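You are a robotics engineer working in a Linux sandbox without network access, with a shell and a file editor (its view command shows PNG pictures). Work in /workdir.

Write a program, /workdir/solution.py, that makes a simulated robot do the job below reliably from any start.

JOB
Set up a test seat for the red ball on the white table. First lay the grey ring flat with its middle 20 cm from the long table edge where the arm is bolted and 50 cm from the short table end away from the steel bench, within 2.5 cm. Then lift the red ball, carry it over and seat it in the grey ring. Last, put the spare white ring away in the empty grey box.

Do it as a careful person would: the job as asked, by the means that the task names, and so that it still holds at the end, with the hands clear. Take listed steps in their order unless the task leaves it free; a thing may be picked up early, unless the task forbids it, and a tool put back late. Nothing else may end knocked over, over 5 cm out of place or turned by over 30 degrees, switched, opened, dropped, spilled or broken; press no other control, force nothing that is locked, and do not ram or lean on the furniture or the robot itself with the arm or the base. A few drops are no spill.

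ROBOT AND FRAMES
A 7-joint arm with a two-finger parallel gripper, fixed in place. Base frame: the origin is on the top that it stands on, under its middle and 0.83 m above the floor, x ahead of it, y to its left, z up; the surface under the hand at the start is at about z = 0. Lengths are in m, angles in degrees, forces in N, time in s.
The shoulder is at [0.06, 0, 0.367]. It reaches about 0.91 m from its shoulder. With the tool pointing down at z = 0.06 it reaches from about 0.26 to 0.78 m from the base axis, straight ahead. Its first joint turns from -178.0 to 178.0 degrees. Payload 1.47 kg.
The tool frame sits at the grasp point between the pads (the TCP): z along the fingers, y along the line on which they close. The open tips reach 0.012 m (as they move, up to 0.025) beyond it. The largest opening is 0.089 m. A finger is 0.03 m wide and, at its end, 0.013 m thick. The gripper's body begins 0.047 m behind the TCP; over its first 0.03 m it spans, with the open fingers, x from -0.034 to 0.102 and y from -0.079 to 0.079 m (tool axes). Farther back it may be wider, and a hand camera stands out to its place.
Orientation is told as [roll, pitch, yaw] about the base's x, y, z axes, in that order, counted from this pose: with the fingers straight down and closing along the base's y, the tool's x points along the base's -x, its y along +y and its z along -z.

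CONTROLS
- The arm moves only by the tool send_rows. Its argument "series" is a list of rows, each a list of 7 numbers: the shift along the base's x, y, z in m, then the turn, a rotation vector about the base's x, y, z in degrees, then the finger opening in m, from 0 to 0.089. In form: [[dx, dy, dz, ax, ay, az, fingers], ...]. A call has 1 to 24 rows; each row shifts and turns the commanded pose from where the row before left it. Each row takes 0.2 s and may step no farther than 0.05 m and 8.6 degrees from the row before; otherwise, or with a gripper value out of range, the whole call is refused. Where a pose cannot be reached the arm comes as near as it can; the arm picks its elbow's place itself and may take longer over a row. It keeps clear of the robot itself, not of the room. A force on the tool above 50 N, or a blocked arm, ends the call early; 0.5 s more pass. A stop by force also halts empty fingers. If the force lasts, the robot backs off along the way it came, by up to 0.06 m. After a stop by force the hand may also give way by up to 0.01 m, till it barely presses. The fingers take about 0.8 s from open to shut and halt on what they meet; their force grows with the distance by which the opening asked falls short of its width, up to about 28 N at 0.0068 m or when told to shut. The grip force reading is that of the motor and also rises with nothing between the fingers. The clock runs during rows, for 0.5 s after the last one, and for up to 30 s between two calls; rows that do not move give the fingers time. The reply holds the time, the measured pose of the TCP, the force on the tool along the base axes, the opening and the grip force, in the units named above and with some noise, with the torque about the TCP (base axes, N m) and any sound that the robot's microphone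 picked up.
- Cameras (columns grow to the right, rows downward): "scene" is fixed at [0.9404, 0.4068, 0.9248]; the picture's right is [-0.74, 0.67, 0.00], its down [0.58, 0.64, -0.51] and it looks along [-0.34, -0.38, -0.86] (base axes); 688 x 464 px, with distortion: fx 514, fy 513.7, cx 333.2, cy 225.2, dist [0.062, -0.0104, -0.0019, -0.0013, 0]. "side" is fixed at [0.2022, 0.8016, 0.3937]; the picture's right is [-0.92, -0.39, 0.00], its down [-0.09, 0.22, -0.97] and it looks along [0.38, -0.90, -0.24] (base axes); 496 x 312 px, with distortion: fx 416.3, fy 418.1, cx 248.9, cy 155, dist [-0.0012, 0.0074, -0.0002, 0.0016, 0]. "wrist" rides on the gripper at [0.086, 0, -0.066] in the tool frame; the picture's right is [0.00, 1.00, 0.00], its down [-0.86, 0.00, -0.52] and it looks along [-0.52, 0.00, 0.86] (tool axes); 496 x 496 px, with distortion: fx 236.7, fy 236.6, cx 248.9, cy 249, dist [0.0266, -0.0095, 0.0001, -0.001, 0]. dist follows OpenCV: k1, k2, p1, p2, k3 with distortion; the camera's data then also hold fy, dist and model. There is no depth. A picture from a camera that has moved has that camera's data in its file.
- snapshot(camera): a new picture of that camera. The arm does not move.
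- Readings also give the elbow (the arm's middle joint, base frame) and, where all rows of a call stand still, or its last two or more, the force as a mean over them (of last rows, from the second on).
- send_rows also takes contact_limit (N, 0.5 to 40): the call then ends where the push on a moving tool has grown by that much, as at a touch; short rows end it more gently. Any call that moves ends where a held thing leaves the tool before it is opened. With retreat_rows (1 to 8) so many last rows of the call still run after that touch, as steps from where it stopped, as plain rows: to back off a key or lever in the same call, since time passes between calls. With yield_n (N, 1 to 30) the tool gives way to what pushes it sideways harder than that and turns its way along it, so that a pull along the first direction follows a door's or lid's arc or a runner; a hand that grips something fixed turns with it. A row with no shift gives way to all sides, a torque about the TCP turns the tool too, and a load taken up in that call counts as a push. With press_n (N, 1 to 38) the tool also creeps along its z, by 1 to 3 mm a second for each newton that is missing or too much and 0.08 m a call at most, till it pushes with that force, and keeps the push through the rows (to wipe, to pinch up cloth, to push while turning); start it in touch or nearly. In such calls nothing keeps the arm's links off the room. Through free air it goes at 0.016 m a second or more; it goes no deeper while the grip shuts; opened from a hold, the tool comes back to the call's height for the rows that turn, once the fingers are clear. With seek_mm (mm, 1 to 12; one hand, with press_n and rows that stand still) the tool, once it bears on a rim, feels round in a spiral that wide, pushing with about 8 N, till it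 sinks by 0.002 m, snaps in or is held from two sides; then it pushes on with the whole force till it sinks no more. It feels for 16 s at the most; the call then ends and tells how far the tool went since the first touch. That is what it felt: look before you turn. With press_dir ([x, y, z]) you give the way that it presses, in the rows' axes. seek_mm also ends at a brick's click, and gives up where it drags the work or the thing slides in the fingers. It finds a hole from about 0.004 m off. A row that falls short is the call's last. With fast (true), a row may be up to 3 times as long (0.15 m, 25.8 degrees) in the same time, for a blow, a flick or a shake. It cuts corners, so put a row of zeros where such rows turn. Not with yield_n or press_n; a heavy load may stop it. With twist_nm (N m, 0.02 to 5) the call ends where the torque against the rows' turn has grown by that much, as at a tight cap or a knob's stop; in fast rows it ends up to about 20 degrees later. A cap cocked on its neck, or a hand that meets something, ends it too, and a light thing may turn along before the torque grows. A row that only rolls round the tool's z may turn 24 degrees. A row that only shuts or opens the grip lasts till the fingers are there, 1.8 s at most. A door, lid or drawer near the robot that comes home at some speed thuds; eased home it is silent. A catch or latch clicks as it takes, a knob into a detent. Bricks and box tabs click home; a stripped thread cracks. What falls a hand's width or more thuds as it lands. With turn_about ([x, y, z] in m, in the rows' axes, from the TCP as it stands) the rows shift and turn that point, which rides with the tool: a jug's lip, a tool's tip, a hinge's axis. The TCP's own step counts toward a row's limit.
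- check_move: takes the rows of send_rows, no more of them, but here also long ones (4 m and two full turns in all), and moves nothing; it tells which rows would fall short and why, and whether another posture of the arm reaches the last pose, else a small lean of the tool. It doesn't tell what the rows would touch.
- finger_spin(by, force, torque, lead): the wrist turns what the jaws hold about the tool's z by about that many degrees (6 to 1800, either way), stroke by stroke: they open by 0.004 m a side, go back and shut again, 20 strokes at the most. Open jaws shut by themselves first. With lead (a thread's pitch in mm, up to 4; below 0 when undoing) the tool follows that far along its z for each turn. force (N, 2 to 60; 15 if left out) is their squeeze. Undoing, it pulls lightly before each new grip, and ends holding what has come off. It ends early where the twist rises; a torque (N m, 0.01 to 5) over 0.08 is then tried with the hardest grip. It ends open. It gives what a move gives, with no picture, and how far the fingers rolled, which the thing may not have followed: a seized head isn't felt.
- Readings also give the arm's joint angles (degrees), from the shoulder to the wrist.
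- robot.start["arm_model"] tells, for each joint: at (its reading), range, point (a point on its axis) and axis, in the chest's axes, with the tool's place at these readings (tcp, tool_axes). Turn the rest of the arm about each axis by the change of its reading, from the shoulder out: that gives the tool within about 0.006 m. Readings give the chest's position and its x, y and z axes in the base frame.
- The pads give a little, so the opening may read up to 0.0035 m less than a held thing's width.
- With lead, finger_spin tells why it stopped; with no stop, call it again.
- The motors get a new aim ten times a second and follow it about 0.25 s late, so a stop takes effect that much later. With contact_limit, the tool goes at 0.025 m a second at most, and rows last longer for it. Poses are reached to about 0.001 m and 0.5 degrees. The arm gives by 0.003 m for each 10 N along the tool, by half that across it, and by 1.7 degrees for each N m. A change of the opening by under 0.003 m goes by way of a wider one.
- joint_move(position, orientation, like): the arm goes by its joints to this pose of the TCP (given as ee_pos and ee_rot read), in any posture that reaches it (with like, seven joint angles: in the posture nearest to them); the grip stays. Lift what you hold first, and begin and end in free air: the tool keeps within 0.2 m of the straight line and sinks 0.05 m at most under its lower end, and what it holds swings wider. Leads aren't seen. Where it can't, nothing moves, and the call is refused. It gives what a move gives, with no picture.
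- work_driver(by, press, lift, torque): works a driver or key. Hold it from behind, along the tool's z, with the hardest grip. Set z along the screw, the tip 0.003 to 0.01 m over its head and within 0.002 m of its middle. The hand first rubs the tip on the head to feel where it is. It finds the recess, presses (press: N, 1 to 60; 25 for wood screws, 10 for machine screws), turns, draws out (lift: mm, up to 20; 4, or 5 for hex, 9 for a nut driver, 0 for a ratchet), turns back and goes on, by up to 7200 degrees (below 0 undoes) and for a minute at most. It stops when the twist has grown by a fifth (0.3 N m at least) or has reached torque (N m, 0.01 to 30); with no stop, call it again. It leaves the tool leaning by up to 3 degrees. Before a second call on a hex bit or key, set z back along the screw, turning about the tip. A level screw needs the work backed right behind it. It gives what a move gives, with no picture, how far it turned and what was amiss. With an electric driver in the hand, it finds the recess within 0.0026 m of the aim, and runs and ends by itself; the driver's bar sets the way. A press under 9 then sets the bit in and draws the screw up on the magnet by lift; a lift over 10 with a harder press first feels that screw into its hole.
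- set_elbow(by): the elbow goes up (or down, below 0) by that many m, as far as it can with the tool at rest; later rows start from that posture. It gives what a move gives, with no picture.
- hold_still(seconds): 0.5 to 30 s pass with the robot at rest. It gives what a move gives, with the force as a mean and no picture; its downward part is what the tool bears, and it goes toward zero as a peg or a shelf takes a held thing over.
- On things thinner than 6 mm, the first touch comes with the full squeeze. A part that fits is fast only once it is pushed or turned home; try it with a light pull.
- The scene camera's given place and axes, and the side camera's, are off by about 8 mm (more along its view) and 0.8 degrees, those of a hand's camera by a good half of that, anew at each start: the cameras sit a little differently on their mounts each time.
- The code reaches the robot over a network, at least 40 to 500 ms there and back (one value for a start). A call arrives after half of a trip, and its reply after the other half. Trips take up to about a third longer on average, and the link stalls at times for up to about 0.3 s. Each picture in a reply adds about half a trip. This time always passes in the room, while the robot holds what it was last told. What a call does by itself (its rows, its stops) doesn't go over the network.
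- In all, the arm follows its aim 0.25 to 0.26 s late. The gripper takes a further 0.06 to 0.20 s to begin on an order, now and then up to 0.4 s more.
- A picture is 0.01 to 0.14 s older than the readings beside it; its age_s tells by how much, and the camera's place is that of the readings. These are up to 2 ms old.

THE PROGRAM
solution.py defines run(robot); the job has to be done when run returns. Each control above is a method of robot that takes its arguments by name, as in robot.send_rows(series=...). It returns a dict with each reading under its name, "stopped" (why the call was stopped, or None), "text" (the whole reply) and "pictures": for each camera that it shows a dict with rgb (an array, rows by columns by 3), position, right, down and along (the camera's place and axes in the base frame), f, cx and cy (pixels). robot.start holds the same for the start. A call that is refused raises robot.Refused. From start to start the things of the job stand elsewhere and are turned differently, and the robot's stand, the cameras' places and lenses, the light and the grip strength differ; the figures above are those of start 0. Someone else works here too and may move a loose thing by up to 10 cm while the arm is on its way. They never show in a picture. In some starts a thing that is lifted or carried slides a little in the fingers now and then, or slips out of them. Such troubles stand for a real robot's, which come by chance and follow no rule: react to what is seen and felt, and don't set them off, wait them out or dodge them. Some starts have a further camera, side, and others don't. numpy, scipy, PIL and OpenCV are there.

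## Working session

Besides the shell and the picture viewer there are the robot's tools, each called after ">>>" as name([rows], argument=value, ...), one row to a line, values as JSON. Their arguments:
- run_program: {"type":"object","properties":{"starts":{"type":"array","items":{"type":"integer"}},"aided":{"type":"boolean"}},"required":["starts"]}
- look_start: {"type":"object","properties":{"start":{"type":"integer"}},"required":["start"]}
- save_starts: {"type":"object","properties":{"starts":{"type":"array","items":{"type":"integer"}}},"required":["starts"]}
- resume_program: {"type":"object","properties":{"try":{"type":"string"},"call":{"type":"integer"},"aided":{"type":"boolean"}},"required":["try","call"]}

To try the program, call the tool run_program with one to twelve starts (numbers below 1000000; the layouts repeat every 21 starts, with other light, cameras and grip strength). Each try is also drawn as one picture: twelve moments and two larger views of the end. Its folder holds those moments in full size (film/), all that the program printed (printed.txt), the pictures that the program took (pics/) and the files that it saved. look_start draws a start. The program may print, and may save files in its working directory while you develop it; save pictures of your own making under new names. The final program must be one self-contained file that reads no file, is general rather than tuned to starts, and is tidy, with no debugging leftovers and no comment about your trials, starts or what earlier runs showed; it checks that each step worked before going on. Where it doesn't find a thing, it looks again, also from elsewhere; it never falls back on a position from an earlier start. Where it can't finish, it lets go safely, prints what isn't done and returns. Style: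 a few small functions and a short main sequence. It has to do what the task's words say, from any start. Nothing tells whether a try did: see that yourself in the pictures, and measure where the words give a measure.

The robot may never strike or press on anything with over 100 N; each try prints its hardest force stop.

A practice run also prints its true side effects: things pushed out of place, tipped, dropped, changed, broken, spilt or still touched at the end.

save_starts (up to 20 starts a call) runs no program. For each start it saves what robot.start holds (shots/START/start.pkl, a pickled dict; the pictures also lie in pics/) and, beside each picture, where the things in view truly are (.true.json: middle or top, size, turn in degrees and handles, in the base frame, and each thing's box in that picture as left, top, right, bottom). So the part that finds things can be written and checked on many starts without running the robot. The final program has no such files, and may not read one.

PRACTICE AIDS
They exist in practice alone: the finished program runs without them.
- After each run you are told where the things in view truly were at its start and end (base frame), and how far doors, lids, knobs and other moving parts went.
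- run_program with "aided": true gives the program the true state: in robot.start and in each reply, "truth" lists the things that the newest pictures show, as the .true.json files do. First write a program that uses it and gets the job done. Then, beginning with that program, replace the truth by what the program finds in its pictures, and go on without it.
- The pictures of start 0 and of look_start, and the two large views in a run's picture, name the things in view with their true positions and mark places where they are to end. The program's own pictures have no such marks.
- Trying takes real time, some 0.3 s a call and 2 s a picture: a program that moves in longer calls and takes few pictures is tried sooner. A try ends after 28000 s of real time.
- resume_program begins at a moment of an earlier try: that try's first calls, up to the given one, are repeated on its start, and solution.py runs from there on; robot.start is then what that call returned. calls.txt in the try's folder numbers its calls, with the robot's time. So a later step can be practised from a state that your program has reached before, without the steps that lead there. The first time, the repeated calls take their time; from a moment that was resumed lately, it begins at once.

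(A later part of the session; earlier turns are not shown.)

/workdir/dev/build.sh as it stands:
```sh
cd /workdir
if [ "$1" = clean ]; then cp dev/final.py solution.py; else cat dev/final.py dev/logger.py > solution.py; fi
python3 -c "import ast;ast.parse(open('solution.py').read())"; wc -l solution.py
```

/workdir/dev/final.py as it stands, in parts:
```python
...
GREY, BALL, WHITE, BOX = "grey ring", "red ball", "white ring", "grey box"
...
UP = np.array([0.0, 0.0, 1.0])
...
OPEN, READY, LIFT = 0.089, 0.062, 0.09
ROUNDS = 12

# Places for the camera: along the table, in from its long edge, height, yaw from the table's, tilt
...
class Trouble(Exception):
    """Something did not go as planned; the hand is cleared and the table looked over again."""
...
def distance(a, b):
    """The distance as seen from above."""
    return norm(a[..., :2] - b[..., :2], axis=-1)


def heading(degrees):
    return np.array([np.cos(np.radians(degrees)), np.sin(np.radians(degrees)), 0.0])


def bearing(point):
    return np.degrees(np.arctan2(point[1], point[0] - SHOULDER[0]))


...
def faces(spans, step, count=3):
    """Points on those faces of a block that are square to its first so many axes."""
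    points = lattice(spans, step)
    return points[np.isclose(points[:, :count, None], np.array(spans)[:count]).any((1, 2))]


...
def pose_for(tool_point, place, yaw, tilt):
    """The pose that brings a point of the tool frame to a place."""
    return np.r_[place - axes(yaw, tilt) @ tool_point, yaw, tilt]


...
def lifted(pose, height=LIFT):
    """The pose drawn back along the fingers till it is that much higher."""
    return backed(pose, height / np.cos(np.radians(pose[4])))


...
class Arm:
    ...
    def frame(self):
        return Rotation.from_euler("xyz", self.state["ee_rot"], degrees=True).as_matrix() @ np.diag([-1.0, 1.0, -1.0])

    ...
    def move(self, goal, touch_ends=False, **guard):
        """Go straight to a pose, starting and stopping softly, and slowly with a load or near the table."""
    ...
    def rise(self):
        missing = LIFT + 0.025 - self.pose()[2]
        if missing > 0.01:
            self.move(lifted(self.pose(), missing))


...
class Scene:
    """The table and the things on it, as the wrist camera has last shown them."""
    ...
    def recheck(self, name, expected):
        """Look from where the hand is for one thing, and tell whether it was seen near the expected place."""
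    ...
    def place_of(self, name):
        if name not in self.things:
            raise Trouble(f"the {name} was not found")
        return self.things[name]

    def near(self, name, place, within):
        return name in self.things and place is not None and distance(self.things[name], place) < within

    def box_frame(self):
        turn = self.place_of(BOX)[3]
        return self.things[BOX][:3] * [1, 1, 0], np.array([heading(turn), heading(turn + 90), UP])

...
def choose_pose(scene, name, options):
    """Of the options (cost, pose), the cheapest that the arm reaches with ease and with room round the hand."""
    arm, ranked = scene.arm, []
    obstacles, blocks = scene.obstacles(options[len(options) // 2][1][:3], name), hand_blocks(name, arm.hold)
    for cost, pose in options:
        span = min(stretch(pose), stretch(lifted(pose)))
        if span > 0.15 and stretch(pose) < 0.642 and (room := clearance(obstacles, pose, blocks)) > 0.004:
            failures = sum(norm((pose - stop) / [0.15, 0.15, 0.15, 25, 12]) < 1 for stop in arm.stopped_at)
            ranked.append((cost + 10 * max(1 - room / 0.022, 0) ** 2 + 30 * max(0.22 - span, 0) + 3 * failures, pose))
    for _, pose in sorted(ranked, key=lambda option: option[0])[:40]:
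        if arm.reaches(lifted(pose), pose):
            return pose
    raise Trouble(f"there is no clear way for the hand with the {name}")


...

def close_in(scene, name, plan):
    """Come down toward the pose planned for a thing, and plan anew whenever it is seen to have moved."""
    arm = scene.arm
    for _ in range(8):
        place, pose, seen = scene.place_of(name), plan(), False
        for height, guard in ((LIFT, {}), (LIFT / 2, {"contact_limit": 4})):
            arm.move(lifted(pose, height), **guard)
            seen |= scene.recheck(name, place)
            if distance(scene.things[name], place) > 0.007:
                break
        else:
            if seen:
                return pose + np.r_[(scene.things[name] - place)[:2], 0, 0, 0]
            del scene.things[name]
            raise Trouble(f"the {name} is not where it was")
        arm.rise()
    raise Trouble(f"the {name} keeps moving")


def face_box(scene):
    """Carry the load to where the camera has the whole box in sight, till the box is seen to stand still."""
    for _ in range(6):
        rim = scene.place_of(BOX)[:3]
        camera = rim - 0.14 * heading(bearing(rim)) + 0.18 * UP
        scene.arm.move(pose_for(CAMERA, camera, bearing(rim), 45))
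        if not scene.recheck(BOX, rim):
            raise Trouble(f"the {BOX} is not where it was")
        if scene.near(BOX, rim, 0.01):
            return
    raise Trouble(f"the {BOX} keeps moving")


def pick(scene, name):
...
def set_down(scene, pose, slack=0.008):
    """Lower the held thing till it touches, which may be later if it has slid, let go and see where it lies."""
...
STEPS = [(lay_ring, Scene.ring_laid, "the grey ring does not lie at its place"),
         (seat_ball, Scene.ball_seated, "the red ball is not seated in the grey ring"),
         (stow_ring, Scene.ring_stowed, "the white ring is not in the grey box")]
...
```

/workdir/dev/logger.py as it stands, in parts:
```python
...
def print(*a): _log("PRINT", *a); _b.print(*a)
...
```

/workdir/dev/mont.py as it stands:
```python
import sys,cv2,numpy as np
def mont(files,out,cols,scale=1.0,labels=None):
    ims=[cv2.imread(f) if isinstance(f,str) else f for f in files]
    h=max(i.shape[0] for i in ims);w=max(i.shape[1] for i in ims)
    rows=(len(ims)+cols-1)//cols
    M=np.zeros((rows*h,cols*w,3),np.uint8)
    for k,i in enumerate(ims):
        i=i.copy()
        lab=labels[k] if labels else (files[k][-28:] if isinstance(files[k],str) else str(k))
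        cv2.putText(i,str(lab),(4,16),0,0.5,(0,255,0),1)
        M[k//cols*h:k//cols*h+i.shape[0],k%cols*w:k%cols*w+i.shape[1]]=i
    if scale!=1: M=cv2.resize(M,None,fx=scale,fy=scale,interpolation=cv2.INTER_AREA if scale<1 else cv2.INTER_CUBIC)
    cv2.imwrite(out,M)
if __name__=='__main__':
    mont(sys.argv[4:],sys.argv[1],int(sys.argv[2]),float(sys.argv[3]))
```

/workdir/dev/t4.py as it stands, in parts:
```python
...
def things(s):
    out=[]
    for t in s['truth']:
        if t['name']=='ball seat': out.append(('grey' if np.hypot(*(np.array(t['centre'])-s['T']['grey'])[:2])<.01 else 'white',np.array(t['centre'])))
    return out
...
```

```bash
cd /workdir && python3 - <<'E'
import sys; sys.path.insert(0,'dev')
from mont import mont
mont(['runs/010_start61/pics/021_wrist.png','runs/010_start61/pics/024_wrist.png','runs/010_start61/pics/029_wrist.png'],'/tmp/m.png',3,0.8,['a','b','c'])
E
ls runs/010_start61/pics/*.png | tr '\n' ' ' | sed 's#runs/010_start61/pics/##g'; grep -n -B8 -A8 "^PRINT Looking" runs/010_start60/log.txt | cut -c1-260
```

```text
000_scene.png 000_side.png 000_wrist.png 002_wrist.png 006_wrist.png 009_wrist.png 013_wrist.png 018_wrist.png 021_wrist.png 024_wrist.png 029_wrist.png 031_wrist.png 039_wrist.png 042_wrist.png 047_wrist.png 049_wrist.png 057_wrist.png 063_wrist.png 067_wrist.png 070_wrist.png 074_wrist.png 077_wrist.png 084_wrist.png 087_wrist.png 092_wrist.png 096_wrist.png 099_wrist.png 103_wrist.png 106_wrist.png 112_wrist.png 121_wrist.png 124_wrist.png 127_wrist.png 33-RECHECK grey ring True [ 0.7321 -0.1494  0.004 ] cpu 0.3
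34-MOVE t60.2 [ 0.732 -0.149  0.025 62.402  0.   ] err [-0.2  0.4  0.2 -0.2  0.1] {'contact_limit': 4} None F[0.1, 0.8, -0.3] w0.0621 J[ -9  70  -7  58   8  53 -78] [] cpu 0.0
35-GRIP 0.0 w0.0412 f27.7 cpu 0.0
36-MOVE t63.8 [ 0.732 -0.149  0.115 62.402  0.   ] err [-1.3 -1.7  0.1 -0.3  0.1] {} None F[-1.1, -0.1, 0.0] w0.0412 J[ -9  59  -7  62   7  59 -78] [] cpu 0.0
37-CHOOSE_POSE grey ring [  0.5467  -0.0877   0.025  -10.2083   0.    ] stretch 0.429 room 0.037 cpu 0.6
38-MOVE t68.2 [  0.547  -0.088   0.115 -10.208   0.   ] err [ 1.9  1.5 -0.5  0.1 -0.1] {} None F[0.4, 0.8, -0.6] w0.0312 J[ 14  28 -24 122  20  34 -14] ['heard: thud'] cpu 0.0
39-FIND_RINGS {'white ring': array([0.5337, 0.0736, 0.004 ]), 'grey ring': array([ 0.5454, -0.0878,  0.004 ])} cpu 0.3
40-MOVE t69.6 [  0.547  -0.088   0.05  -10.208   0.   ] err [ 1.9  1.4 64.4  0.1 -0.1] {'contact_limit': 4} stopped in row 1: the held thing left the tool; th F[1.4, 0.3, -0.3] w0.0 J[ 14  28 -24 122  20  34 -14] [] cpu 0.0
41:PRINT Looking again, because the grey ring slipped out of the fingers.
42-GRIP 0.089 w0.0886 f0.1 cpu 0.0
43-MOVE t74.1 [ 0.76  -0.048  0.319 -0.016 31.   ] err [-0.3  0.6  0.6 -0.1  0.1] {} None F[0.5, 0.2, 0.5] w0.0886 J[ 12  28 -19  95  20  29 -18] [] cpu 0.0
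44-UNWIND t75.2 J[-3 26 -2 95  5 28 -8] err [ 0.   0.1 -0.3 -0.1 -0.1] cpu 0.0
45-FIND_RINGS {'white ring': array([0.5339, 0.0741, 0.004 ]), 'grey ring': array([ 0.5456, -0.0875,  0.004 ])} cpu 1.3
46-GRIP 0.089 w0.0886 f0.1 cpu 0.0
47-MOVE t84.4 [ 0.392 -0.048  0.329 -0.016 20.   ] err [-0.5  0.8  0.5 -0.1  0.4] {} None F[-0.3, -0.1, -0.7] w0.0886 J[ -8 -43  -1 160   4  44 -12] [] cpu 0.0
48-FIND_RINGS {'white ring': array([0.5335, 0.0741, 0.004 ]), 'grey ring': array([ 0.5446, -0.0872,  0.004 ])} cpu 1.1
49-REVIEW {'white ring': array([0.5335, 0.0741, 0.004 ]), 'grey box': array([ 0.9216, -0.0873,  0.06  , 49.    ]), 'red ball': array([ 0.2074, -0.0684,  0.019 ]), 'grey ring': array([ 0.5446, -0.0872,  0.004 ])} cpu 6.6
```

View /tmp/m.png

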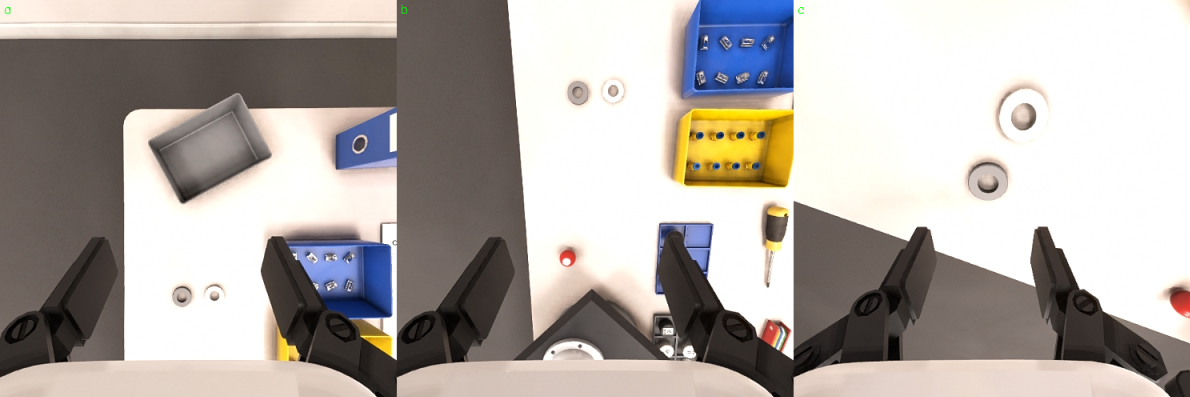

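View /workdir/runs/010_start61/pics/031_wrist.png

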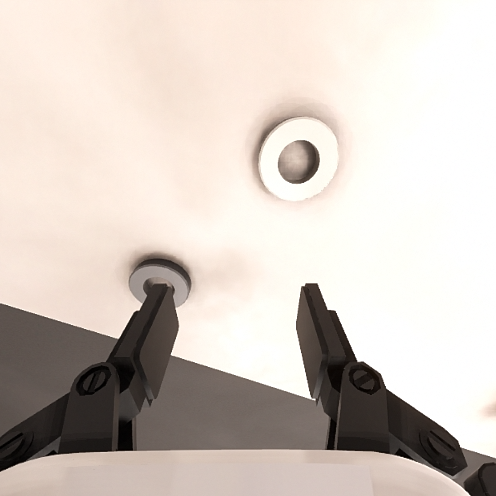

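```bash
cd /workdir && python3 - <<'E'
s=open('dev/final.py').read()
old=s[s.index("def close_in("):s.index("def face_box(")]
new='''def close_in(scene, name, plan):
    """Come down toward the pose planned for a thing, and plan anew whenever it is seen to have moved."""
    arm = scene.arm
    for _ in range(8):
        place, pose = scene.place_of(name), plan()
        arm.move(lifted(pose))
        scene.recheck(name, place)
        if scene.near(name, place, 0.007):
            look_closely(scene, name, pose)
        if scene.near(name, place, 0.007):
            return pose + np.r_[(scene.things[name] - place)[:2], 0, 0, 0]
        arm.rise()
    raise Trouble(f"the {name} keeps moving")


def look_closely(scene, name, pose):
    """Find a thing from just over the pose planned for it, or failing that from higher up."""
    for height in (LIFT / 2, LIFT):
        scene.arm.move(lifted(pose, height), contact_limit=4)
        if scene.recheck(name, scene.things[name]):
            return
    del scene.things[name]
    raise Trouble(f"the {name} is not where it was")


'''
s=s.replace(old,new)
old=s[s.index("    for cost, pose in options:\n"):s.index("        span = min(")]
new='''    for cost, pose in sorted(options, key=lambda option: option[0]):
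        if sum(total < cost for total, _ in ranked) >= SHORT_LIST:
            break
'''
s=s.replace(old,new)
s=s.replace("key=lambda option: option[0])[:40]:","key=lambda option: option[0])[:SHORT_LIST]:")
s=s.replace("ROUNDS = 12\n","ROUNDS, SHORT_LIST = 12, 30\n")
open('dev/final.py','w').write(s)
E
cat > dev/inject.py <<'E'

# ======== fault injection (practice only)
_run = run
def run(robot):
    global lay_ring, seat_ball, stow_ring, plan_put
    case = CASE
    st = {"n": 0}
    if case == "shift_goal_after_seat":
        f = STEPS[1][0]
        def g(scene):
            f(scene)
            if st["n"] == 0:
                scene.goal = scene.goal - 0.06 * scene.table.frame[1]; st["n"] = 1
                print("INJECT goal shifted", scene.goal)
        STEPS[1] = (g, *STEPS[1][1:])
    if case == "drop_ball":
        f = Arm.move
        def g(self, goal, *a, **k):
            if self.hold and self.hold.name == BALL and st["n"] == 0 and norm((goal - self.pose())[:2]) > 0.08:
                st["n"] = 1
                rows = self.rows(self.pose() + np.outer(np.linspace(0, 1, 17)[1:], goal - self.pose()))
                for r in rows[7:]: r[6] = 0.05
                print("INJECT ball dropped")
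                self.state = self.robot.send_rows(series=rows)
                self.opening = 0.05; self.hold = None
                raise Trouble("injected drop")
            return f(self, goal, *a, **k)
        Arm.move = g
    if case == "no_put":
        def plan_put(scene, place): raise Trouble("injected no put")
    if case == "blocker":
        f = Scene.review
        def g(self):
            f(self)
            if st["n"] == 0:
                st["n"] = 1; self.goal = self.things[WHITE] + 0.015 * self.table.frame[0]
                print("INJECT goal on white ring", self.goal)
        Scene.review = g
    _run(robot)
E
cat > dev/inj.sh <<'E'
cd /workdir
cat dev/final.py dev/logger.py dev/inject.py > solution.py; echo "CASE = '$1'" >> solution.py
python3 -c "import ast;ast.parse(open('solution.py').read())"
E
sh dev/inj.sh shift_goal_after_seat; sed -n '/^def choose_pose/,/^def plan_grip/p' dev/final.py
```

```text
def choose_pose(scene, name, options):
    """Of the options (cost, pose), the cheapest that the arm reaches with ease and with room round the hand."""
    arm, ranked = scene.arm, []
    obstacles, blocks = scene.obstacles(options[len(options) // 2][1][:3], name), hand_blocks(name, arm.hold)
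    for cost, pose in sorted(options, key=lambda option: option[0]):
        if sum(total < cost for total, _ in ranked) >= SHORT_LIST:
            break
        span = min(stretch(pose), stretch(lifted(pose)))
        if span > 0.15 and stretch(pose) < 0.642 and (room := clearance(obstacles, pose, blocks)) > 0.004:
            failures = sum(norm((pose - stop) / [0.15, 0.15, 0.15, 25, 12]) < 1 for stop in arm.stopped_at)
            ranked.append((cost + 10 * max(1 - room / 0.022, 0) ** 2 + 30 * max(0.22 - span, 0) + 3 * failures, pose))
    for _, pose in sorted(ranked, key=lambda option: option[0])[:SHORT_LIST]:
        if arm.reaches(lifted(pose), pose):
            return pose
    raise Trouble(f"there is no clear way for the hand with the {name}")


def plan_grip(scene, name):
```

>>> run_program(starts=[1,16], aided=true)

```text
start 1: the program ran to its end; ended at 276 s after 150 calls; force stops 0; side effects: none; picture: runs/011_start1/film.png
truly, at the start (base frame, m): ball seat middle [0.715, 0.066, 0.004], turned 77.0 degrees; front strip of the white table top [0.27, 0.03, 0.0], turned -180.0 degrees; test ball middle [0.272, -0.031, 0.019], turned 68.0 degrees; grey ball seat top [0.715, 0.066, 0.005], turned 77.0 degrees; ball seat middle [0.586, 0.136, 0.004], turned 25.0 degrees; spare box top [0.889, -0.163, 0.004], turned -83.0 degrees; test ball middle [0.28, -0.18, 0.023], turned -180.0 degrees; test ball middle [0.22, -0.18, 0.023], turned -180.0 degrees; hose fitting middle [0.44, -0.21, 0.016], turned -157.0 degrees; hose fitting middle [0.44, -0.25, 0.016], turned -111.0 degrees; hose fitting middle [0.44, -0.29, 0.016], turned -65.0 degrees; parts box middle [0.47, -0.27, 0.03], turned 179.0 degrees; ball tray middle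 [0.22, -0.21, 0.005], turned -180.0 degrees; hose fitting middle [0.44, -0.33, 0.016], turned -19.0 degrees; hose fitting middle [0.5, -0.21, 0.016], turned -180.0 degrees; hose fitting middle [0.5, -0.25, 0.016], turned -134.0 degrees
truly, at the end (base frame, m): ball seat middle [0.501, 0.022, 0.004], turned 79.0 degrees; front strip of the white table top [0.27, 0.03, 0.0], turned -180.0 degrees; test ball middle [0.501, 0.022, 0.024], turned 78.0 degrees; grey ball seat top [0.501, 0.022, 0.005], turned 79.0 degrees; ball seat middle [0.851, -0.175, 0.008], turned 3.0 degrees; spare box top [0.889, -0.163, 0.004], turned -83.0 degrees; test ball middle [0.28, -0.18, 0.023], turned -180.0 degrees; hose fitting middle [0.44, -0.21, 0.016], turned -157.0 degrees; hose fitting middle [0.5, -0.21, 0.016], turned -180.0 degrees; test ball middle [0.22, -0.18, 0.023], turned -180.0 degrees; hose fitting middle [0.44, -0.25, 0.016], turned -111.0 degrees; hose fitting middle [0.5, -0.25, 0.016], turned -134.0 degrees; parts box middle [0.47, -0.27, 0.03], turned 179.0 degrees; test ball middle [0.16, -0.18, 0.023], turned -180.0 degrees; ball tray middle [0.22, -0.21, 0.005], turned -180.0 degrees; hose fitting middle [0.44, -0.29, 0.016], turned -65.0 degrees
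INJECT goal shifted [0.4971 0.0218 0.004 ]
All three steps are done and checked.

start 16: the program ran to its end; ended at 288 s after 147 calls; force stops 0; side effects: none; picture: runs/011_start16/film.png
truly, at the start (base frame, m): ball seat middle [0.399, 0.386, 0.004], turned -24.0 degrees; front strip of the white table top [0.24, 0.212, 0.0], turned -135.0 degrees; test ball middle [0.187, 0.281, 0.019], turned 21.0 degrees; grey ball seat top [0.399, 0.386, 0.005], turned -24.0 degrees; ball seat middle [0.33, 0.435, 0.004], turned -27.0 degrees; spare box top [0.588, 0.47, 0.004], turned 21.0 degrees; test ball middle [0.396, 0.071, 0.023], turned -135.0 degrees; test ball middle [0.354, 0.028, 0.023], turned -135.0 degrees; ball tray middle [0.375, 0.007, 0.005], turned -135.0 degrees; test ball middle [0.311, -0.014, 0.023], turned -135.0 degrees; cross screwdriver middle [0.537, -0.113, 0.015], turned -129.0 degrees; hose fitting middle [0.587, 0.106, 0.016], turned -20.0 degrees; hose fitting middle [0.559, 0.134, 0.016], turned -66.0 degrees; hose fitting middle [0.615, 0.078, 0.016], turned 26.0 degrees; hose fitting middle [0.53, 0.163, 0.016], turned -112.0 degrees; parts box middle [0.594, 0.142, 0.03], turned -136.0 degrees
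truly, at the end (base frame, m): ball seat middle [0.408, 0.369, 0.004], turned -28.0 degrees; front strip of the white table top [0.24, 0.212, 0.0], turned -135.0 degrees; test ball middle [0.408, 0.369, 0.024], turned 3.0 degrees; grey ball seat top [0.408, 0.369, 0.005], turned -28.0 degrees; ball seat middle [0.588, 0.468, 0.008], turned -34.0 degrees; spare box top [0.588, 0.47, 0.004], turned 21.0 degrees; test ball middle [0.396, 0.071, 0.023], turned -135.0 degrees; test ball middle [0.354, 0.028, 0.023], turned -135.0 degrees; hose fitting middle [0.53, 0.163, 0.016], turned -112.0 degrees; test ball middle [0.311, -0.014, 0.023], turned -135.0 degrees; ball tray middle [0.375, 0.007, 0.005], turned -135.0 degrees; hose fitting middle [0.573, 0.205, 0.016], turned -135.0 degrees; hose fitting middle [0.559, 0.134, 0.016], turned -66.0 degrees; parts box middle [0.594, 0.142, 0.03], turned -136.0 degrees; hose fitting middle [0.601, 0.177, 0.016], turned -89.0 degrees; hose fitting middle [0.587, 0.106, 0.016], turned -20.0 degrees
Looking again, because the grey ring slipped out of the fingers.
INJECT goal shifted [0.4082 0.3684 0.004 ]
All three steps are done and checked.
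```

```bash
cd /workdir && grep -E "^CHOOSE" runs/011_*/log.txt | cut -c1-170; sh dev/inj.sh drop_ball
```

```text
runs/011_start1/log.txt:CHOOSE_POSE grey ring [0.713  0.0668 0.025  5.8403 0.    ] stretch 0.588 room 0.091 cpu 0.1
runs/011_start1/log.txt:CHOOSE_POSE grey ring [ 0.497  -0.0382  0.025  -5.0009  0.    ] stretch 0.375 room 0.036 cpu 0.2
runs/011_start1/log.txt:CHOOSE_POSE red ball [  0.2743  -0.0308   0.0334  -8.1901 -15.    ] stretch 0.220 room 0.035 cpu 0.3
runs/011_start1/log.txt:CHOOSE_POSE red ball [ 0.4941 -0.0351  0.0389 -4.6231  0.    ] stretch 0.368 room 0.041 cpu 0.2
runs/011_start1/log.txt:CHOOSE_POSE red ball [ 0.4934 -0.0346  0.0354 -4.567   0.    ] stretch 0.369 room 0.040 cpu 0.1
runs/011_start1/log.txt:CHOOSE_POSE red ball [  0.4277  -0.0882   0.0304 -43.4829   0.    ] stretch 0.315 room 0.017 cpu 0.3
runs/011_start1/log.txt:CHOOSE_POSE grey ring [ 0.4939 -0.0346  0.025  -4.5541  0.    ] stretch 0.372 room 0.027 cpu 0.3
runs/011_start1/log.txt:CHOOSE_POSE grey ring [0.4971 0.0218 0.025  2.8502 0.    ] stretch 0.374 room 0.059 cpu 0.1
runs/011_start1/log.txt:CHOOSE_POSE red ball [  0.429   -0.0898   0.0304 -43.677    0.    ] stretch 0.317 room 0.017 cpu 0.4
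runs/011_start1/log.txt:CHOOSE_POSE red ball [0.4989 0.0218 0.0354 2.8406 0.    ] stretch 0.373 room 0.083 cpu 0.1
runs/011_start1/log.txt:CHOOSE_POSE white ring [ 0.584   0.1367  0.025  14.6201  0.    ] stretch 0.475 room 0.079 cpu 0.1
runs/011_start1/log.txt:CHOOSE_POSE white ring [  0.8408  -0.1733   0.041  -12.5158  25.    ] stretch 0.641 room 0.010 cpu 4.4
runs/011_start16/log.txt:CHOOSE_POSE grey ring [ 0.3991  0.3876  0.025  48.8119  0.    ] stretch 0.449 room 0.019 cpu 0.1
runs/011_start16/log.txt:CHOOSE_POSE grey ring [ 0.4507  0.326   0.025  39.8398  0.    ] stretch 0.443 room 0.024 cpu 0.2
runs/011_start16/log.txt:CHOOSE_POSE red ball [ 0.188   0.282   0.0304 65.5909  0.    ] stretch 0.250 room 0.029 cpu 0.1
runs/011_start16/log.txt:CHOOSE_POSE red ball [ 0.4486  0.325   0.0354 39.9073  0.    ] stretch 0.439 room 0.035 cpu 0.2
runs/011_start16/log.txt:CHOOSE_POSE red ball [ 0.4489  0.3256  0.0354 39.9384  0.    ] stretch 0.439 room 0.035 cpu 0.2
runs/011_start16/log.txt:CHOOSE_POSE red ball [ 0.3854  0.2747  0.0304 40.1715  0.    ] stretch 0.361 room 0.041 cpu 0.1
runs/011_start16/log.txt:CHOOSE_POSE grey ring [ 0.4494  0.3246  0.025  39.8147  0.    ] stretch 0.441 room 0.024 cpu 0.3
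runs/011_start16/log.txt:CHOOSE_POSE grey ring [ 0.4082  0.3684  0.025  46.6094  0.    ] stretch 0.441 room 0.038 cpu 0.2
runs/011_start16/log.txt:CHOOSE_POSE red ball [ 0.3859  0.2763  0.0304 40.296   0.    ] stretch 0.362 room 0.041 cpu 0.1
runs/011_start16/log.txt:CHOOSE_POSE red ball [ 0.4085  0.3685  0.0354 46.5986  0.    ] stretch 0.439 room 0.043 cpu 0.1
runs/011_start16/log.txt:CHOOSE_POSE white ring [ 0.3308  0.4364  0.025  58.1842  0.    ] stretch 0.448 room 0.022 cpu 0.1
runs/011_start16/log.txt:CHOOSE_POSE white ring [ 0.5883  0.4686  0.0329 41.5746  5.    ] stretch 0.616 room 0.021 cpu 2.3
```

>>> run_program(starts=[1,17,19], aided=true)

```text
start 1: the program ran to its end; ended at 216 s after 118 calls; force stops 0; side effects: none; picture: runs/012_start1/film.png
truly, at the start (base frame, m): ball seat middle [0.715, 0.066, 0.004], turned 77.0 degrees; front strip of the white table top [0.27, 0.03, 0.0], turned -180.0 degrees; test ball middle [0.272, -0.031, 0.019], turned 68.0 degrees; grey ball seat top [0.715, 0.066, 0.005], turned 77.0 degrees; ball seat middle [0.586, 0.136, 0.004], turned 25.0 degrees; spare box top [0.889, -0.163, 0.004], turned -83.0 degrees; test ball middle [0.28, -0.18, 0.023], turned -180.0 degrees; test ball middle [0.22, -0.18, 0.023], turned -180.0 degrees; hose fitting middle [0.44, -0.21, 0.016], turned -157.0 degrees; hose fitting middle [0.44, -0.25, 0.016], turned -111.0 degrees; hose fitting middle [0.44, -0.29, 0.016], turned -65.0 degrees; parts box middle [0.47, -0.27, 0.03], turned 179.0 degrees; ball tray middle [0.22, -0.21, 0.005], turned -180.0 degrees; hose fitting middle [0.44, -0.33, 0.016], turned -19.0 degrees; hose fitting middle [0.5, -0.21, 0.016], turned -180.0 degrees; hose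 fitting middle [0.5, -0.25, 0.016], turned -134.0 degrees
truly, at the end (base frame, m): ball seat middle [0.499, -0.039, 0.004], turned 71.0 degrees; front strip of the white table top [0.27, 0.03, 0.0], turned -180.0 degrees; test ball middle [0.499, -0.039, 0.024], turned 79.0 degrees; grey ball seat top [0.499, -0.039, 0.005], turned 71.0 degrees; ball seat middle [0.853, -0.177, 0.008], turned 3.0 degrees; spare box top [0.889, -0.163, 0.004], turned -83.0 degrees; test ball middle [0.28, -0.18, 0.023], turned -180.0 degrees; hose fitting middle [0.44, -0.21, 0.016], turned -157.0 degrees; hose fitting middle [0.5, -0.21, 0.016], turned -180.0 degrees; test ball middle [0.22, -0.18, 0.023], turned -180.0 degrees; hose fitting middle [0.44, -0.25, 0.016], turned -111.0 degrees; hose fitting middle [0.5, -0.25, 0.016], turned -134.0 degrees; parts box middle [0.47, -0.27, 0.03], turned 179.0 degrees; ball tray middle [0.22, -0.21, 0.005], turned -180.0 degrees; test ball middle [0.16, -0.18, 0.023], turned -180.0 degrees; hose fitting middle [0.44, -0.29, 0.016], turned -65.0 degrees
Looking again, because the grey ring slipped out of the fingers.
INJECT ball dropped
Looking again, because injected drop.
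All three steps are done and checked.

start 17: the program ran to its end; ended at 286 s after 138 calls; force stops 0; side effects: none; picture: runs/012_start17/film.png
truly, at the start (base frame, m): ball seat middle [0.655, -0.122, 0.004], turned 90.0 degrees; front strip of the white table top [0.32, -0.02, 0.0], turned 180.0 degrees; test ball middle [0.3, -0.139, 0.019], turned 90.0 degrees; grey ball seat top [0.655, -0.122, 0.005], turned 90.0 degrees; ball seat middle [0.277, 0.01, 0.004], turned -123.0 degrees; spare box top [0.895, -0.099, 0.004], turned 3.0 degrees; test ball middle [0.33, -0.23, 0.023], turned 180.0 degrees; test ball middle [0.27, -0.23, 0.023], turned 180.0 degrees; test ball middle [0.21, -0.23, 0.023], turned 180.0 degrees; ball tray middle [0.27, -0.26, 0.005], turned 180.0 degrees; hose fitting middle [0.49, -0.3, 0.016], turned -111.0 degrees; hose fitting middle [0.49, -0.26, 0.016], turned -157.0 degrees; hose fitting middle [0.49, -0.34, 0.016], turned -65.0 degrees; cross screwdriver middle [0.3, -0.46, 0.015], turned -174.0 degrees; hose fitting middle [0.49, -0.38, 0.016], turned -19.0 degrees; parts box middle [0.52, -0.32, 0.03], turned 179.0 degrees
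truly, at the end (base frame, m): ball seat middle [0.557, -0.085, 0.004], turned 176.0 degrees; front strip of the white table top [0.32, -0.02, 0.0], turned 180.0 degrees; test ball middle [0.557, -0.085, 0.024], turned 129.0 degrees; grey ball seat top [0.557, -0.085, 0.005], turned 176.0 degrees; ball seat middle [0.899, -0.076, 0.008], turned -67.0 degrees; spare box top [0.895, -0.099, 0.004], turned 3.0 degrees; test ball middle [0.33, -0.23, 0.023], turned 180.0 degrees; test ball middle [0.27, -0.23, 0.023], turned 180.0 degrees; hose fitting middle [0.49, -0.26, 0.016], turned -157.0 degrees; test ball middle [0.21, -0.23, 0.023], turned 180.0 degrees; ball tray middle [0.27, -0.26, 0.005], turned 180.0 degrees; hose fitting middle [0.55, -0.26, 0.016], turned 180.0 degrees; hose fitting middle [0.49, -0.3, 0.016], turned -111.0 degrees; parts box middle [0.52, -0.32, 0.03], turned 179.0 degrees; hose fitting middle [0.55, -0.3, 0.016], turned -134.0 degrees; hose fitting middle [0.49, -0.34, 0.016], turned -65.0 degrees
Looking again, because the fingers did not close on the grey ring.
INJECT ball dropped
Looking again, because injected drop.
Looking again, because the white ring slipped out of the fingers.
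All three steps are done and checked.

start 19: the program ran to its end; ended at 202 s after 104 calls; force stops 0; side effects: none; picture: runs/012_start19/film.png
truly, at the start (base frame, m): ball seat middle [0.437, -0.39, 0.004], turned 74.0 degrees; front strip of the white table top [0.212, -0.17, 0.0], turned 135.0 degrees; test ball middle [0.208, -0.12, 0.019], turned -147.0 degrees; grey ball seat top [0.437, -0.39, 0.005], turned 74.0 degrees; ball seat middle [0.389, -0.443, 0.004], turned 86.0 degrees; spare box top [0.613, -0.651, 0.004], turned -17.0 degrees
truly, at the end (base frame, m): ball seat middle [0.325, -0.38, 0.004], turned 125.0 degrees; front strip of the white table top [0.212, -0.17, 0.0], turned 135.0 degrees; test ball middle [0.325, -0.38, 0.024], turned -135.0 degrees; grey ball seat top [0.325, -0.38, 0.005], turned 125.0 degrees; ball seat middle [0.64, -0.649, 0.008], turned 84.0 degrees; spare box top [0.613, -0.651, 0.004], turned -17.0 degrees; test ball middle [0.071, -0.325, 0.023], turned 135.0 degrees; hose fitting middle [0.163, -0.46, 0.016], turned 158.0 degrees; test ball middle [0.028, -0.283, 0.023], turned 135.0 degrees; hose fitting middle [0.205, -0.502, 0.016], turned 135.0 degrees; hose fitting middle [0.134, -0.488, 0.016], turned -156.0 degrees; hose fitting middle [0.177, -0.53, 0.016], turned -179.0 degrees; parts box middle [0.141, -0.523, 0.03], turned 134.0 degrees; test ball middle [-0.014, -0.24, 0.023], turned 135.0 degrees; ball tray middle [0.007, -0.304, 0.005], turned 135.0 degrees; hose fitting middle [0.106, -0.516, 0.016], turned -110.0 degrees
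INJECT ball dropped
Looking again, because injected drop.
All three steps are done and checked.
```

```bash
cd /workdir && for d in runs/012_*; do echo $d; grep -E "^(REVIEW|PRINT)" $d/log.txt | sed -E 's/array//g; s/ +/ /g' | cut -c1-230; done; sh dev/inj.sh blocker
```

```text
runs/012_start1
REVIEW {'white ring': ([0.5845, 0.1369, 0.004 ]), 'grey ring': ([0.7128, 0.0662, 0.004 ]), 'grey box': ([ 0.8881, -0.1613, 0.06 , 97. ]), 'red ball': ([ 0.2707, -0.03 , 0.019 ])} cpu 4.0
PRINT Looking again, because the grey ring slipped out of the fingers.
REVIEW {'white ring': ([0.5844, 0.1366, 0.004 ]), 'grey box': ([ 0.8885, -0.1612, 0.06 , 97. ]), 'red ball': ([ 0.2705, -0.0303, 0.019 ]), 'grey ring': ([0.6572, 0.0002, 0.004 ])} cpu 3.3
REVIEW {'white ring': ([0.5844, 0.1367, 0.004 ]), 'grey box': ([ 0.8884, -0.1613, 0.06 , 97. ]), 'red ball': ([ 0.2706, -0.0304, 0.019 ]), 'grey ring': ([ 0.4967, -0.0381, 0.004 ])} cpu 3.2
PRINT INJECT ball dropped
PRINT Looking again, because injected drop.
REVIEW {'white ring': ([0.5844, 0.1365, 0.004 ]), 'grey box': ([ 0.8887, -0.1614, 0.06 , 97. ]), 'grey ring': ([ 0.4974, -0.0383, 0.004 ]), 'red ball': ([ 0.409 , -0.0266, 0.019 ])} cpu 2.8
REVIEW {'white ring': ([0.5842, 0.1366, 0.004 ]), 'grey box': ([ 0.8884, -0.1612, 0.06 , 97. ]), 'grey ring': ([ 0.4968, -0.0384, 0.004 ]), 'red ball': ([ 0.4967, -0.0383, 0.024 ])} cpu 2.6
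REVIEW {'grey box': ([ 0.8883, -0.161 , 0.06 , 97. ]), 'grey ring': ([ 0.4968, -0.0384, 0.004 ]), 'red ball': ([ 0.4967, -0.0383, 0.024 ]), 'white ring': ([ 0.8513, -0.1778, 0.004 ])} cpu 2.6
PRINT All three steps are done and checked.
runs/012_start17
REVIEW {'grey ring': ([ 0.6545, -0.1202, 0.004 ]), 'grey box': ([ 0.8963, -0.097 , 0.06 , 3. ]), 'white ring': ([0.277 , 0.0122, 0.004 ]), 'red ball': ([ 0.3002, -0.1366, 0.019 ])} cpu 3.6
PRINT Looking again, because the fingers did not close on the grey ring.
REVIEW {'grey box': ([ 0.8968, -0.0973, 0.06 , 3. ]), 'white ring': ([0.2771, 0.0123, 0.004 ]), 'red ball': ([ 0.3 , -0.1365, 0.019 ]), 'grey ring': ([ 0.7218, -0.1709, 0.004 ])} cpu 3.6
REVIEW {'grey box': ([ 0.8965, -0.0974, 0.06 , 3. ]), 'white ring': ([0.277, 0.012, 0.004]), 'red ball': ([ 0.2999, -0.1368, 0.019 ]), 'grey ring': ([ 0.5561, -0.0854, 0.004 ])} cpu 3.1
PRINT INJECT ball dropped
PRINT Looking again, because injected drop.
REVIEW {'grey box': ([ 0.8964, -0.0971, 0.06 , 3. ]), 'white ring': ([0.2768, 0.0119, 0.004 ]), 'grey ring': ([ 0.5558, -0.0855, 0.004 ]), 'red ball': ([ 0.4626, -0.0966, 0.019 ])} cpu 2.8
REVIEW {'grey box': ([ 0.8964, -0.0972, 0.06 , 3. ]), 'white ring': ([0.2771, 0.0121, 0.004 ]), 'grey ring': ([ 0.5558, -0.0848, 0.004 ]), 'red ball': ([ 0.557 , -0.0824, 0.024 ])} cpu 2.6
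PRINT Looking again, because the white ring slipped out of the fingers.
REVIEW {'grey box': ([ 0.8964, -0.0973, 0.06 , 3. ]), 'grey ring': ([ 0.5558, -0.0848, 0.004 ]), 'red ball': ([ 0.5573, -0.0823, 0.024 ]), 'white ring': ([ 0.7497, -0.0685, 0.004 ])} cpu 2.6
REVIEW {'grey box': ([ 0.8964, -0.0973, 0.06 , 3. ]), 'grey ring': ([ 0.5558, -0.0848, 0.004 ]), 'red ball': ([ 0.5569, -0.0819, 0.024 ]), 'white ring': ([ 0.8999, -0.0739, 0.004 ])} cpu 3.3
PRINT All three steps are done and checked.
runs/012_start19
REVIEW {'white ring': ([ 0.3888, -0.444 , 0.004 ]), 'grey ring': ([ 0.4362, -0.3908, 0.004 ]), 'grey box': ([ 0.6152, -0.6539, 0.06 , 162. ]), 'red ball': ([ 0.2076, -0.1206, 0.019 ])} cpu 3.6
REVIEW {'white ring': ([ 0.3888, -0.4441, 0.004 ]), 'grey box': ([ 0.6151, -0.6537, 0.06 , 162. ]), 'red ball': ([ 0.2075, -0.1209, 0.019 ]), 'grey ring': ([ 0.3264, -0.3802, 0.004 ])} cpu 3.7
PRINT INJECT ball dropped
PRINT Looking again, because injected drop.
REVIEW {'white ring': ([ 0.3888, -0.444 , 0.004 ]), 'grey box': ([ 0.6154, -0.6532, 0.06 , 162. ]), 'grey ring': ([ 0.3266, -0.3806, 0.004 ]), 'red ball': ([ 0.2949, -0.2663, 0.019 ])} cpu 3.5
REVIEW {'white ring': ([ 0.3887, -0.4439, 0.004 ]), 'grey box': ([ 0.6154, -0.6537, 0.06 , 162. ]), 'grey ring': ([ 0.3254, -0.3807, 0.004 ]), 'red ball': ([ 0.3244, -0.3801, 0.024 ])} cpu 2.6
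REVIEW {'grey box': ([ 0.6155, -0.6532, 0.06 , 162. ]), 'grey ring': ([ 0.3254, -0.3807, 0.004 ]), 'red ball': ([ 0.3246, -0.3802, 0.024 ]), 'white ring': ([ 0.6403, -0.65 , 0.004 ])} cpu 2.5
PRINT All three steps are done and checked.
```

>>> run_program(starts=[18], aided=true)

```text
start 18: the program ran to its end; ended at 202 s after 105 calls; force stops 0; side effects: none; picture: runs/013_start18/film.png
truly, at the start (base frame, m): ball seat middle [0.732, -0.151, 0.004], turned 22.0 degrees; front strip of the white table top [0.32, -0.02, 0.0], turned 180.0 degrees; test ball middle [0.207, -0.07, 0.019], turned -24.0 degrees; grey ball seat top [0.732, -0.151, 0.005], turned 22.0 degrees; ball seat middle [0.534, 0.073, 0.004], turned 67.0 degrees; spare box top [0.92, -0.089, 0.004], turned -131.0 degrees; test ball middle [0.33, -0.23, 0.023], turned 180.0 degrees; hose fitting middle [0.49, -0.26, 0.016], turned -157.0 degrees; hose fitting middle [0.55, -0.26, 0.016], turned 180.0 degrees; hose fitting middle [0.49, -0.3, 0.016], turned -111.0 degrees; test ball middle [0.27, -0.23, 0.023], turned 180.0 degrees; hose fitting middle [0.55, -0.3, 0.016], turned -134.0 degrees; parts box middle [0.52, -0.32, 0.03], turned 179.0 degrees; hose fitting middle [0.49, -0.34, 0.016], turned -65.0 degrees; ball tray middle [0.27, -0.26, 0.005], turned 180.0 degrees; hose fitting middle [0.55, -0.34, 0.016], turned -88.0 degrees
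truly, at the end (base frame, m): ball seat middle [0.55, 0.07, 0.004], turned -37.0 degrees; front strip of the white table top [0.32, -0.02, 0.0], turned 180.0 degrees; test ball middle [0.55, 0.07, 0.024], turned 11.0 degrees; grey ball seat top [0.55, 0.07, 0.005], turned -37.0 degrees; ball seat middle [0.909, -0.069, 0.008], turned 47.0 degrees; spare box top [0.92, -0.089, 0.004], turned -131.0 degrees; test ball middle [0.33, -0.23, 0.023], turned 180.0 degrees; test ball middle [0.27, -0.23, 0.023], turned 180.0 degrees; hose fitting middle [0.49, -0.26, 0.016], turned -157.0 degrees; test ball middle [0.21, -0.23, 0.023], turned 180.0 degrees; ball tray middle [0.27, -0.26, 0.005], turned 180.0 degrees; hose fitting middle [0.55, -0.26, 0.016], turned 180.0 degrees; hose fitting middle [0.49, -0.3, 0.016], turned -111.0 degrees; parts box middle [0.52, -0.32, 0.03], turned 179.0 degrees; hose fitting middle [0.55, -0.3, 0.016], turned -134.0 degrees; hose fitting middle [0.49, -0.34, 0.016], turned -65.0 degrees
INJECT goal on white ring [0.549  0.0717 0.004 ]
All three steps are done and checked.
```

```bash
cd /workdir && python3 - <<'E'
s=open('dev/inject.py').read()
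s=s.replace("    _run(robot)\n",'''    if case == "by_wall":
        f = STEPS[2][0]
        def g(scene):
            if st["n"] == 0:
                st["n"] = 1
                pick(scene, WHITE)
                middle, frame = scene.box_frame()
                spots = middle + faces([(-0.096, 0.096), (-0.126, 0.126)], 0.004, count=2) @ frame[:2]
                spot = min(spots, key=lambda p: distance(p, middle - 0.3 * heading(bearing(middle))))
                print("INJECT white ring by the wall", spot)
                hold = scene.arm.hold
                pose = choose_pose(scene, WHITE, [(abs(t - hold.tilt) + abs(u) / 90, pose_for(hold.point, spot + UP * (0.004 + 0.021 * abs(np.sin(np.radians(t - hold.tilt)))), bearing(spot) + u, t)) for t in range(-20, 40, 5) for u in range(-60, 61, 15)])
                scene.arm.move(lifted(pose)); set_down(scene, pose)
            else:
                f(scene)
        STEPS[2] = (g, *STEPS[2][1:])
    _run(robot)
''')
open('dev/inject.py','w').write(s)
E
sh dev/inj.sh by_wall
```

```text
(no output)
```

>>> run_program(starts=[18,19,20], aided=true)

```text
start 18: the program ran to its end; ended at 225 s after 113 calls; force stops 0; side effects: none; picture: runs/014_start18/film.png
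truly, at the start (base frame, m): ball seat middle [0.732, -0.151, 0.004], turned 22.0 degrees; front strip of the white table top [0.32, -0.02, 0.0], turned 180.0 degrees; test ball middle [0.207, -0.07, 0.019], turned -24.0 degrees; grey ball seat top [0.732, -0.151, 0.005], turned 22.0 degrees; ball seat middle [0.534, 0.073, 0.004], turned 67.0 degrees; spare box top [0.92, -0.089, 0.004], turned -131.0 degrees; test ball middle [0.33, -0.23, 0.023], turned 180.0 degrees; hose fitting middle [0.49, -0.26, 0.016], turned -157.0 degrees; hose fitting middle [0.55, -0.26, 0.016], turned 180.0 degrees; hose fitting middle [0.49, -0.3, 0.016], turned -111.0 degrees; test ball middle [0.27, -0.23, 0.023], turned 180.0 degrees; hose fitting middle [0.55, -0.3, 0.016], turned -134.0 degrees; parts box middle [0.52, -0.32, 0.03], turned 179.0 degrees; hose fitting middle [0.49, -0.34, 0.016], turned -65.0 degrees; ball tray middle [0.27, -0.26, 0.005], turned 180.0 degrees; hose fitting middle [0.55, -0.34, 0.016], turned -88.0 degrees
truly, at the end (base frame, m): ball seat middle [0.557, -0.092, 0.004], turned -52.0 degrees; front strip of the white table top [0.32, -0.02, 0.0], turned 180.0 degrees; test ball middle [0.557, -0.092, 0.024], turned -8.0 degrees; grey ball seat top [0.557, -0.092, 0.005], turned -52.0 degrees; ball seat middle [0.912, -0.065, 0.008], turned 34.0 degrees; spare box top [0.92, -0.089, 0.004], turned -131.0 degrees; test ball middle [0.33, -0.23, 0.023], turned 180.0 degrees; test ball middle [0.27, -0.23, 0.023], turned 180.0 degrees; hose fitting middle [0.49, -0.26, 0.016], turned -157.0 degrees; test ball middle [0.21, -0.23, 0.023], turned 180.0 degrees; ball tray middle [0.27, -0.26, 0.005], turned 180.0 degrees; hose fitting middle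 [0.55, -0.26, 0.016], turned 180.0 degrees; hose fitting middle [0.49, -0.3, 0.016], turned -111.0 degrees; parts box middle [0.52, -0.32, 0.03], turned 179.0 degrees; hose fitting middle [0.55, -0.3, 0.016], turned -134.0 degrees; hose fitting middle [0.49, -0.34, 0.016], turned -65.0 degrees
INJECT white ring by the wall [ 0.7637 -0.0812  0.    ]
All three steps are done and checked.

start 19: the program ran to its end; ended at 220 s after 110 calls; force stops 0; side effects: none; picture: runs/014_start19/film.png
truly, at the start (base frame, m): ball seat middle [0.437, -0.39, 0.004], turned 74.0 degrees; front strip of the white table top [0.212, -0.17, 0.0], turned 135.0 degrees; test ball middle [0.208, -0.12, 0.019], turned -147.0 degrees; grey ball seat top [0.437, -0.39, 0.005], turned 74.0 degrees; ball seat middle [0.389, -0.443, 0.004], turned 86.0 degrees; spare box top [0.613, -0.651, 0.004], turned -17.0 degrees
truly, at the end (base frame, m): ball seat middle [0.326, -0.381, 0.004], turned 126.0 degrees; front strip of the white table top [0.212, -0.17, 0.0], turned 135.0 degrees; test ball middle [0.326, -0.381, 0.024], turned -161.0 degrees; grey ball seat top [0.326, -0.381, 0.005], turned 126.0 degrees; ball seat middle [0.623, -0.64, 0.008], turned 84.0 degrees; spare box top [0.613, -0.651, 0.004], turned -17.0 degrees; test ball middle [0.071, -0.325, 0.023], turned 135.0 degrees; hose fitting middle [0.163, -0.46, 0.016], turned 158.0 degrees; hose fitting middle [0.205, -0.502, 0.016], turned 135.0 degrees; test ball middle [0.028, -0.283, 0.023], turned 135.0 degrees; hose fitting middle [0.134, -0.488, 0.016], turned -156.0 degrees; hose fitting middle [0.177, -0.53, 0.016], turned -179.0 degrees; parts box middle [0.141, -0.523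, 0.03], turned 134.0 degrees; test ball middle [-0.014, -0.24, 0.023], turned 135.0 degrees; ball tray middle [0.007, -0.304, 0.005], turned 135.0 degrees; hose fitting middle [0.106, -0.516, 0.016], turned -110.0 degrees
INJECT white ring by the wall [ 0.5631 -0.5039  0.    ]
All three steps are done and checked.

start 20: the program ran to its end; ended at 363 s after 204 calls; force stops 0; side effects: none; picture: runs/014_start20/film.png
truly, at the start (base frame, m): ball seat middle [0.501, 0.139, 0.004], turned 144.0 degrees; front strip of the white table top [0.32, 0.03, 0.0], turned 180.0 degrees; test ball middle [0.263, 0.047, 0.019], turned -103.0 degrees; grey ball seat top [0.501, 0.139, 0.005], turned 144.0 degrees; ball seat middle [0.621, -0.068, 0.004], turned -162.0 degrees; spare box top [0.871, -0.084, 0.004], turned 174.0 degrees; hose fitting middle [0.49, -0.21, 0.016], turned -157.0 degrees; test ball middle [0.33, -0.18, 0.023], turned 180.0 degrees; hose fitting middle [0.55, -0.21, 0.016], turned 180.0 degrees; hose fitting middle [0.49, -0.25, 0.016], turned -111.0 degrees; parts box middle [0.52, -0.27, 0.03], turned 179.0 degrees; hose fitting middle [0.55, -0.25, 0.016], turned -134.0 degrees; test ball middle [0.27, -0.18, 0.023], turned 180.0 degrees; hose fitting middle [0.49, -0.29, 0.016], turned -65.0 degrees; hose fitting middle [0.55, -0.29, 0.016], turned -88.0 degrees; ball tray middle [0.27, -0.21, 0.005], turned 180.0 degrees
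truly, at the end (base frame, m): ball seat middle [0.548, -0.041, 0.004], turned 127.0 degrees; front strip of the white table top [0.32, 0.03, 0.0], turned 180.0 degrees; test ball middle [0.548, -0.041, 0.024], turned -120.0 degrees; grey ball seat top [0.548, -0.041, 0.005], turned 127.0 degrees; ball seat middle [0.776, -0.076, 0.004], turned -131.0 degrees; spare box top [0.871, -0.084, 0.004], turned 174.0 degrees; parts box middle [0.871, -0.084, 0.03], turned 174.0 degrees; slot nut middle [0.72, -0.21, 0.008], turned 180.0 degrees; slot nut middle [0.66, -0.21, 0.008], turned -157.0 degrees; slot nut middle [0.72, -0.25, 0.008], turned -134.0 degrees; parts box middle [0.69, -0.27, 0.03], turned -179.0 degrees; slot nut middle [0.66, -0.25, 0.008], turned -111.0 degrees; slot nut middle [0.72, -0.29, 0.008], turned -88.0 degrees; slot nut middle [0.66, -0.29, 0.008], turned -65.0 degrees; hose fitting middle [0.55, -0.21, 0.016], turned 180.0 degrees; slot nut middle [0.72, -0.33, 0.008], turned -42.0 degrees
INJECT white ring by the wall [ 0.7793 -0.0771  0.    ]
Looking again, because the white ring is not where it was.
Looking again, because the white ring is not where it was.
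Looking again, because the white ring is not where it was.
Looking again, because the white ring is not where it was.
Looking again, because the white ring is not where it was.
Looking again, because the white ring is not where it was.
Looking again, because the white ring is not where it was.
Looking again, because the white ring is not where it was.
Looking again, because the white ring is not where it was.
Not done: the white ring is not in the grey box
```

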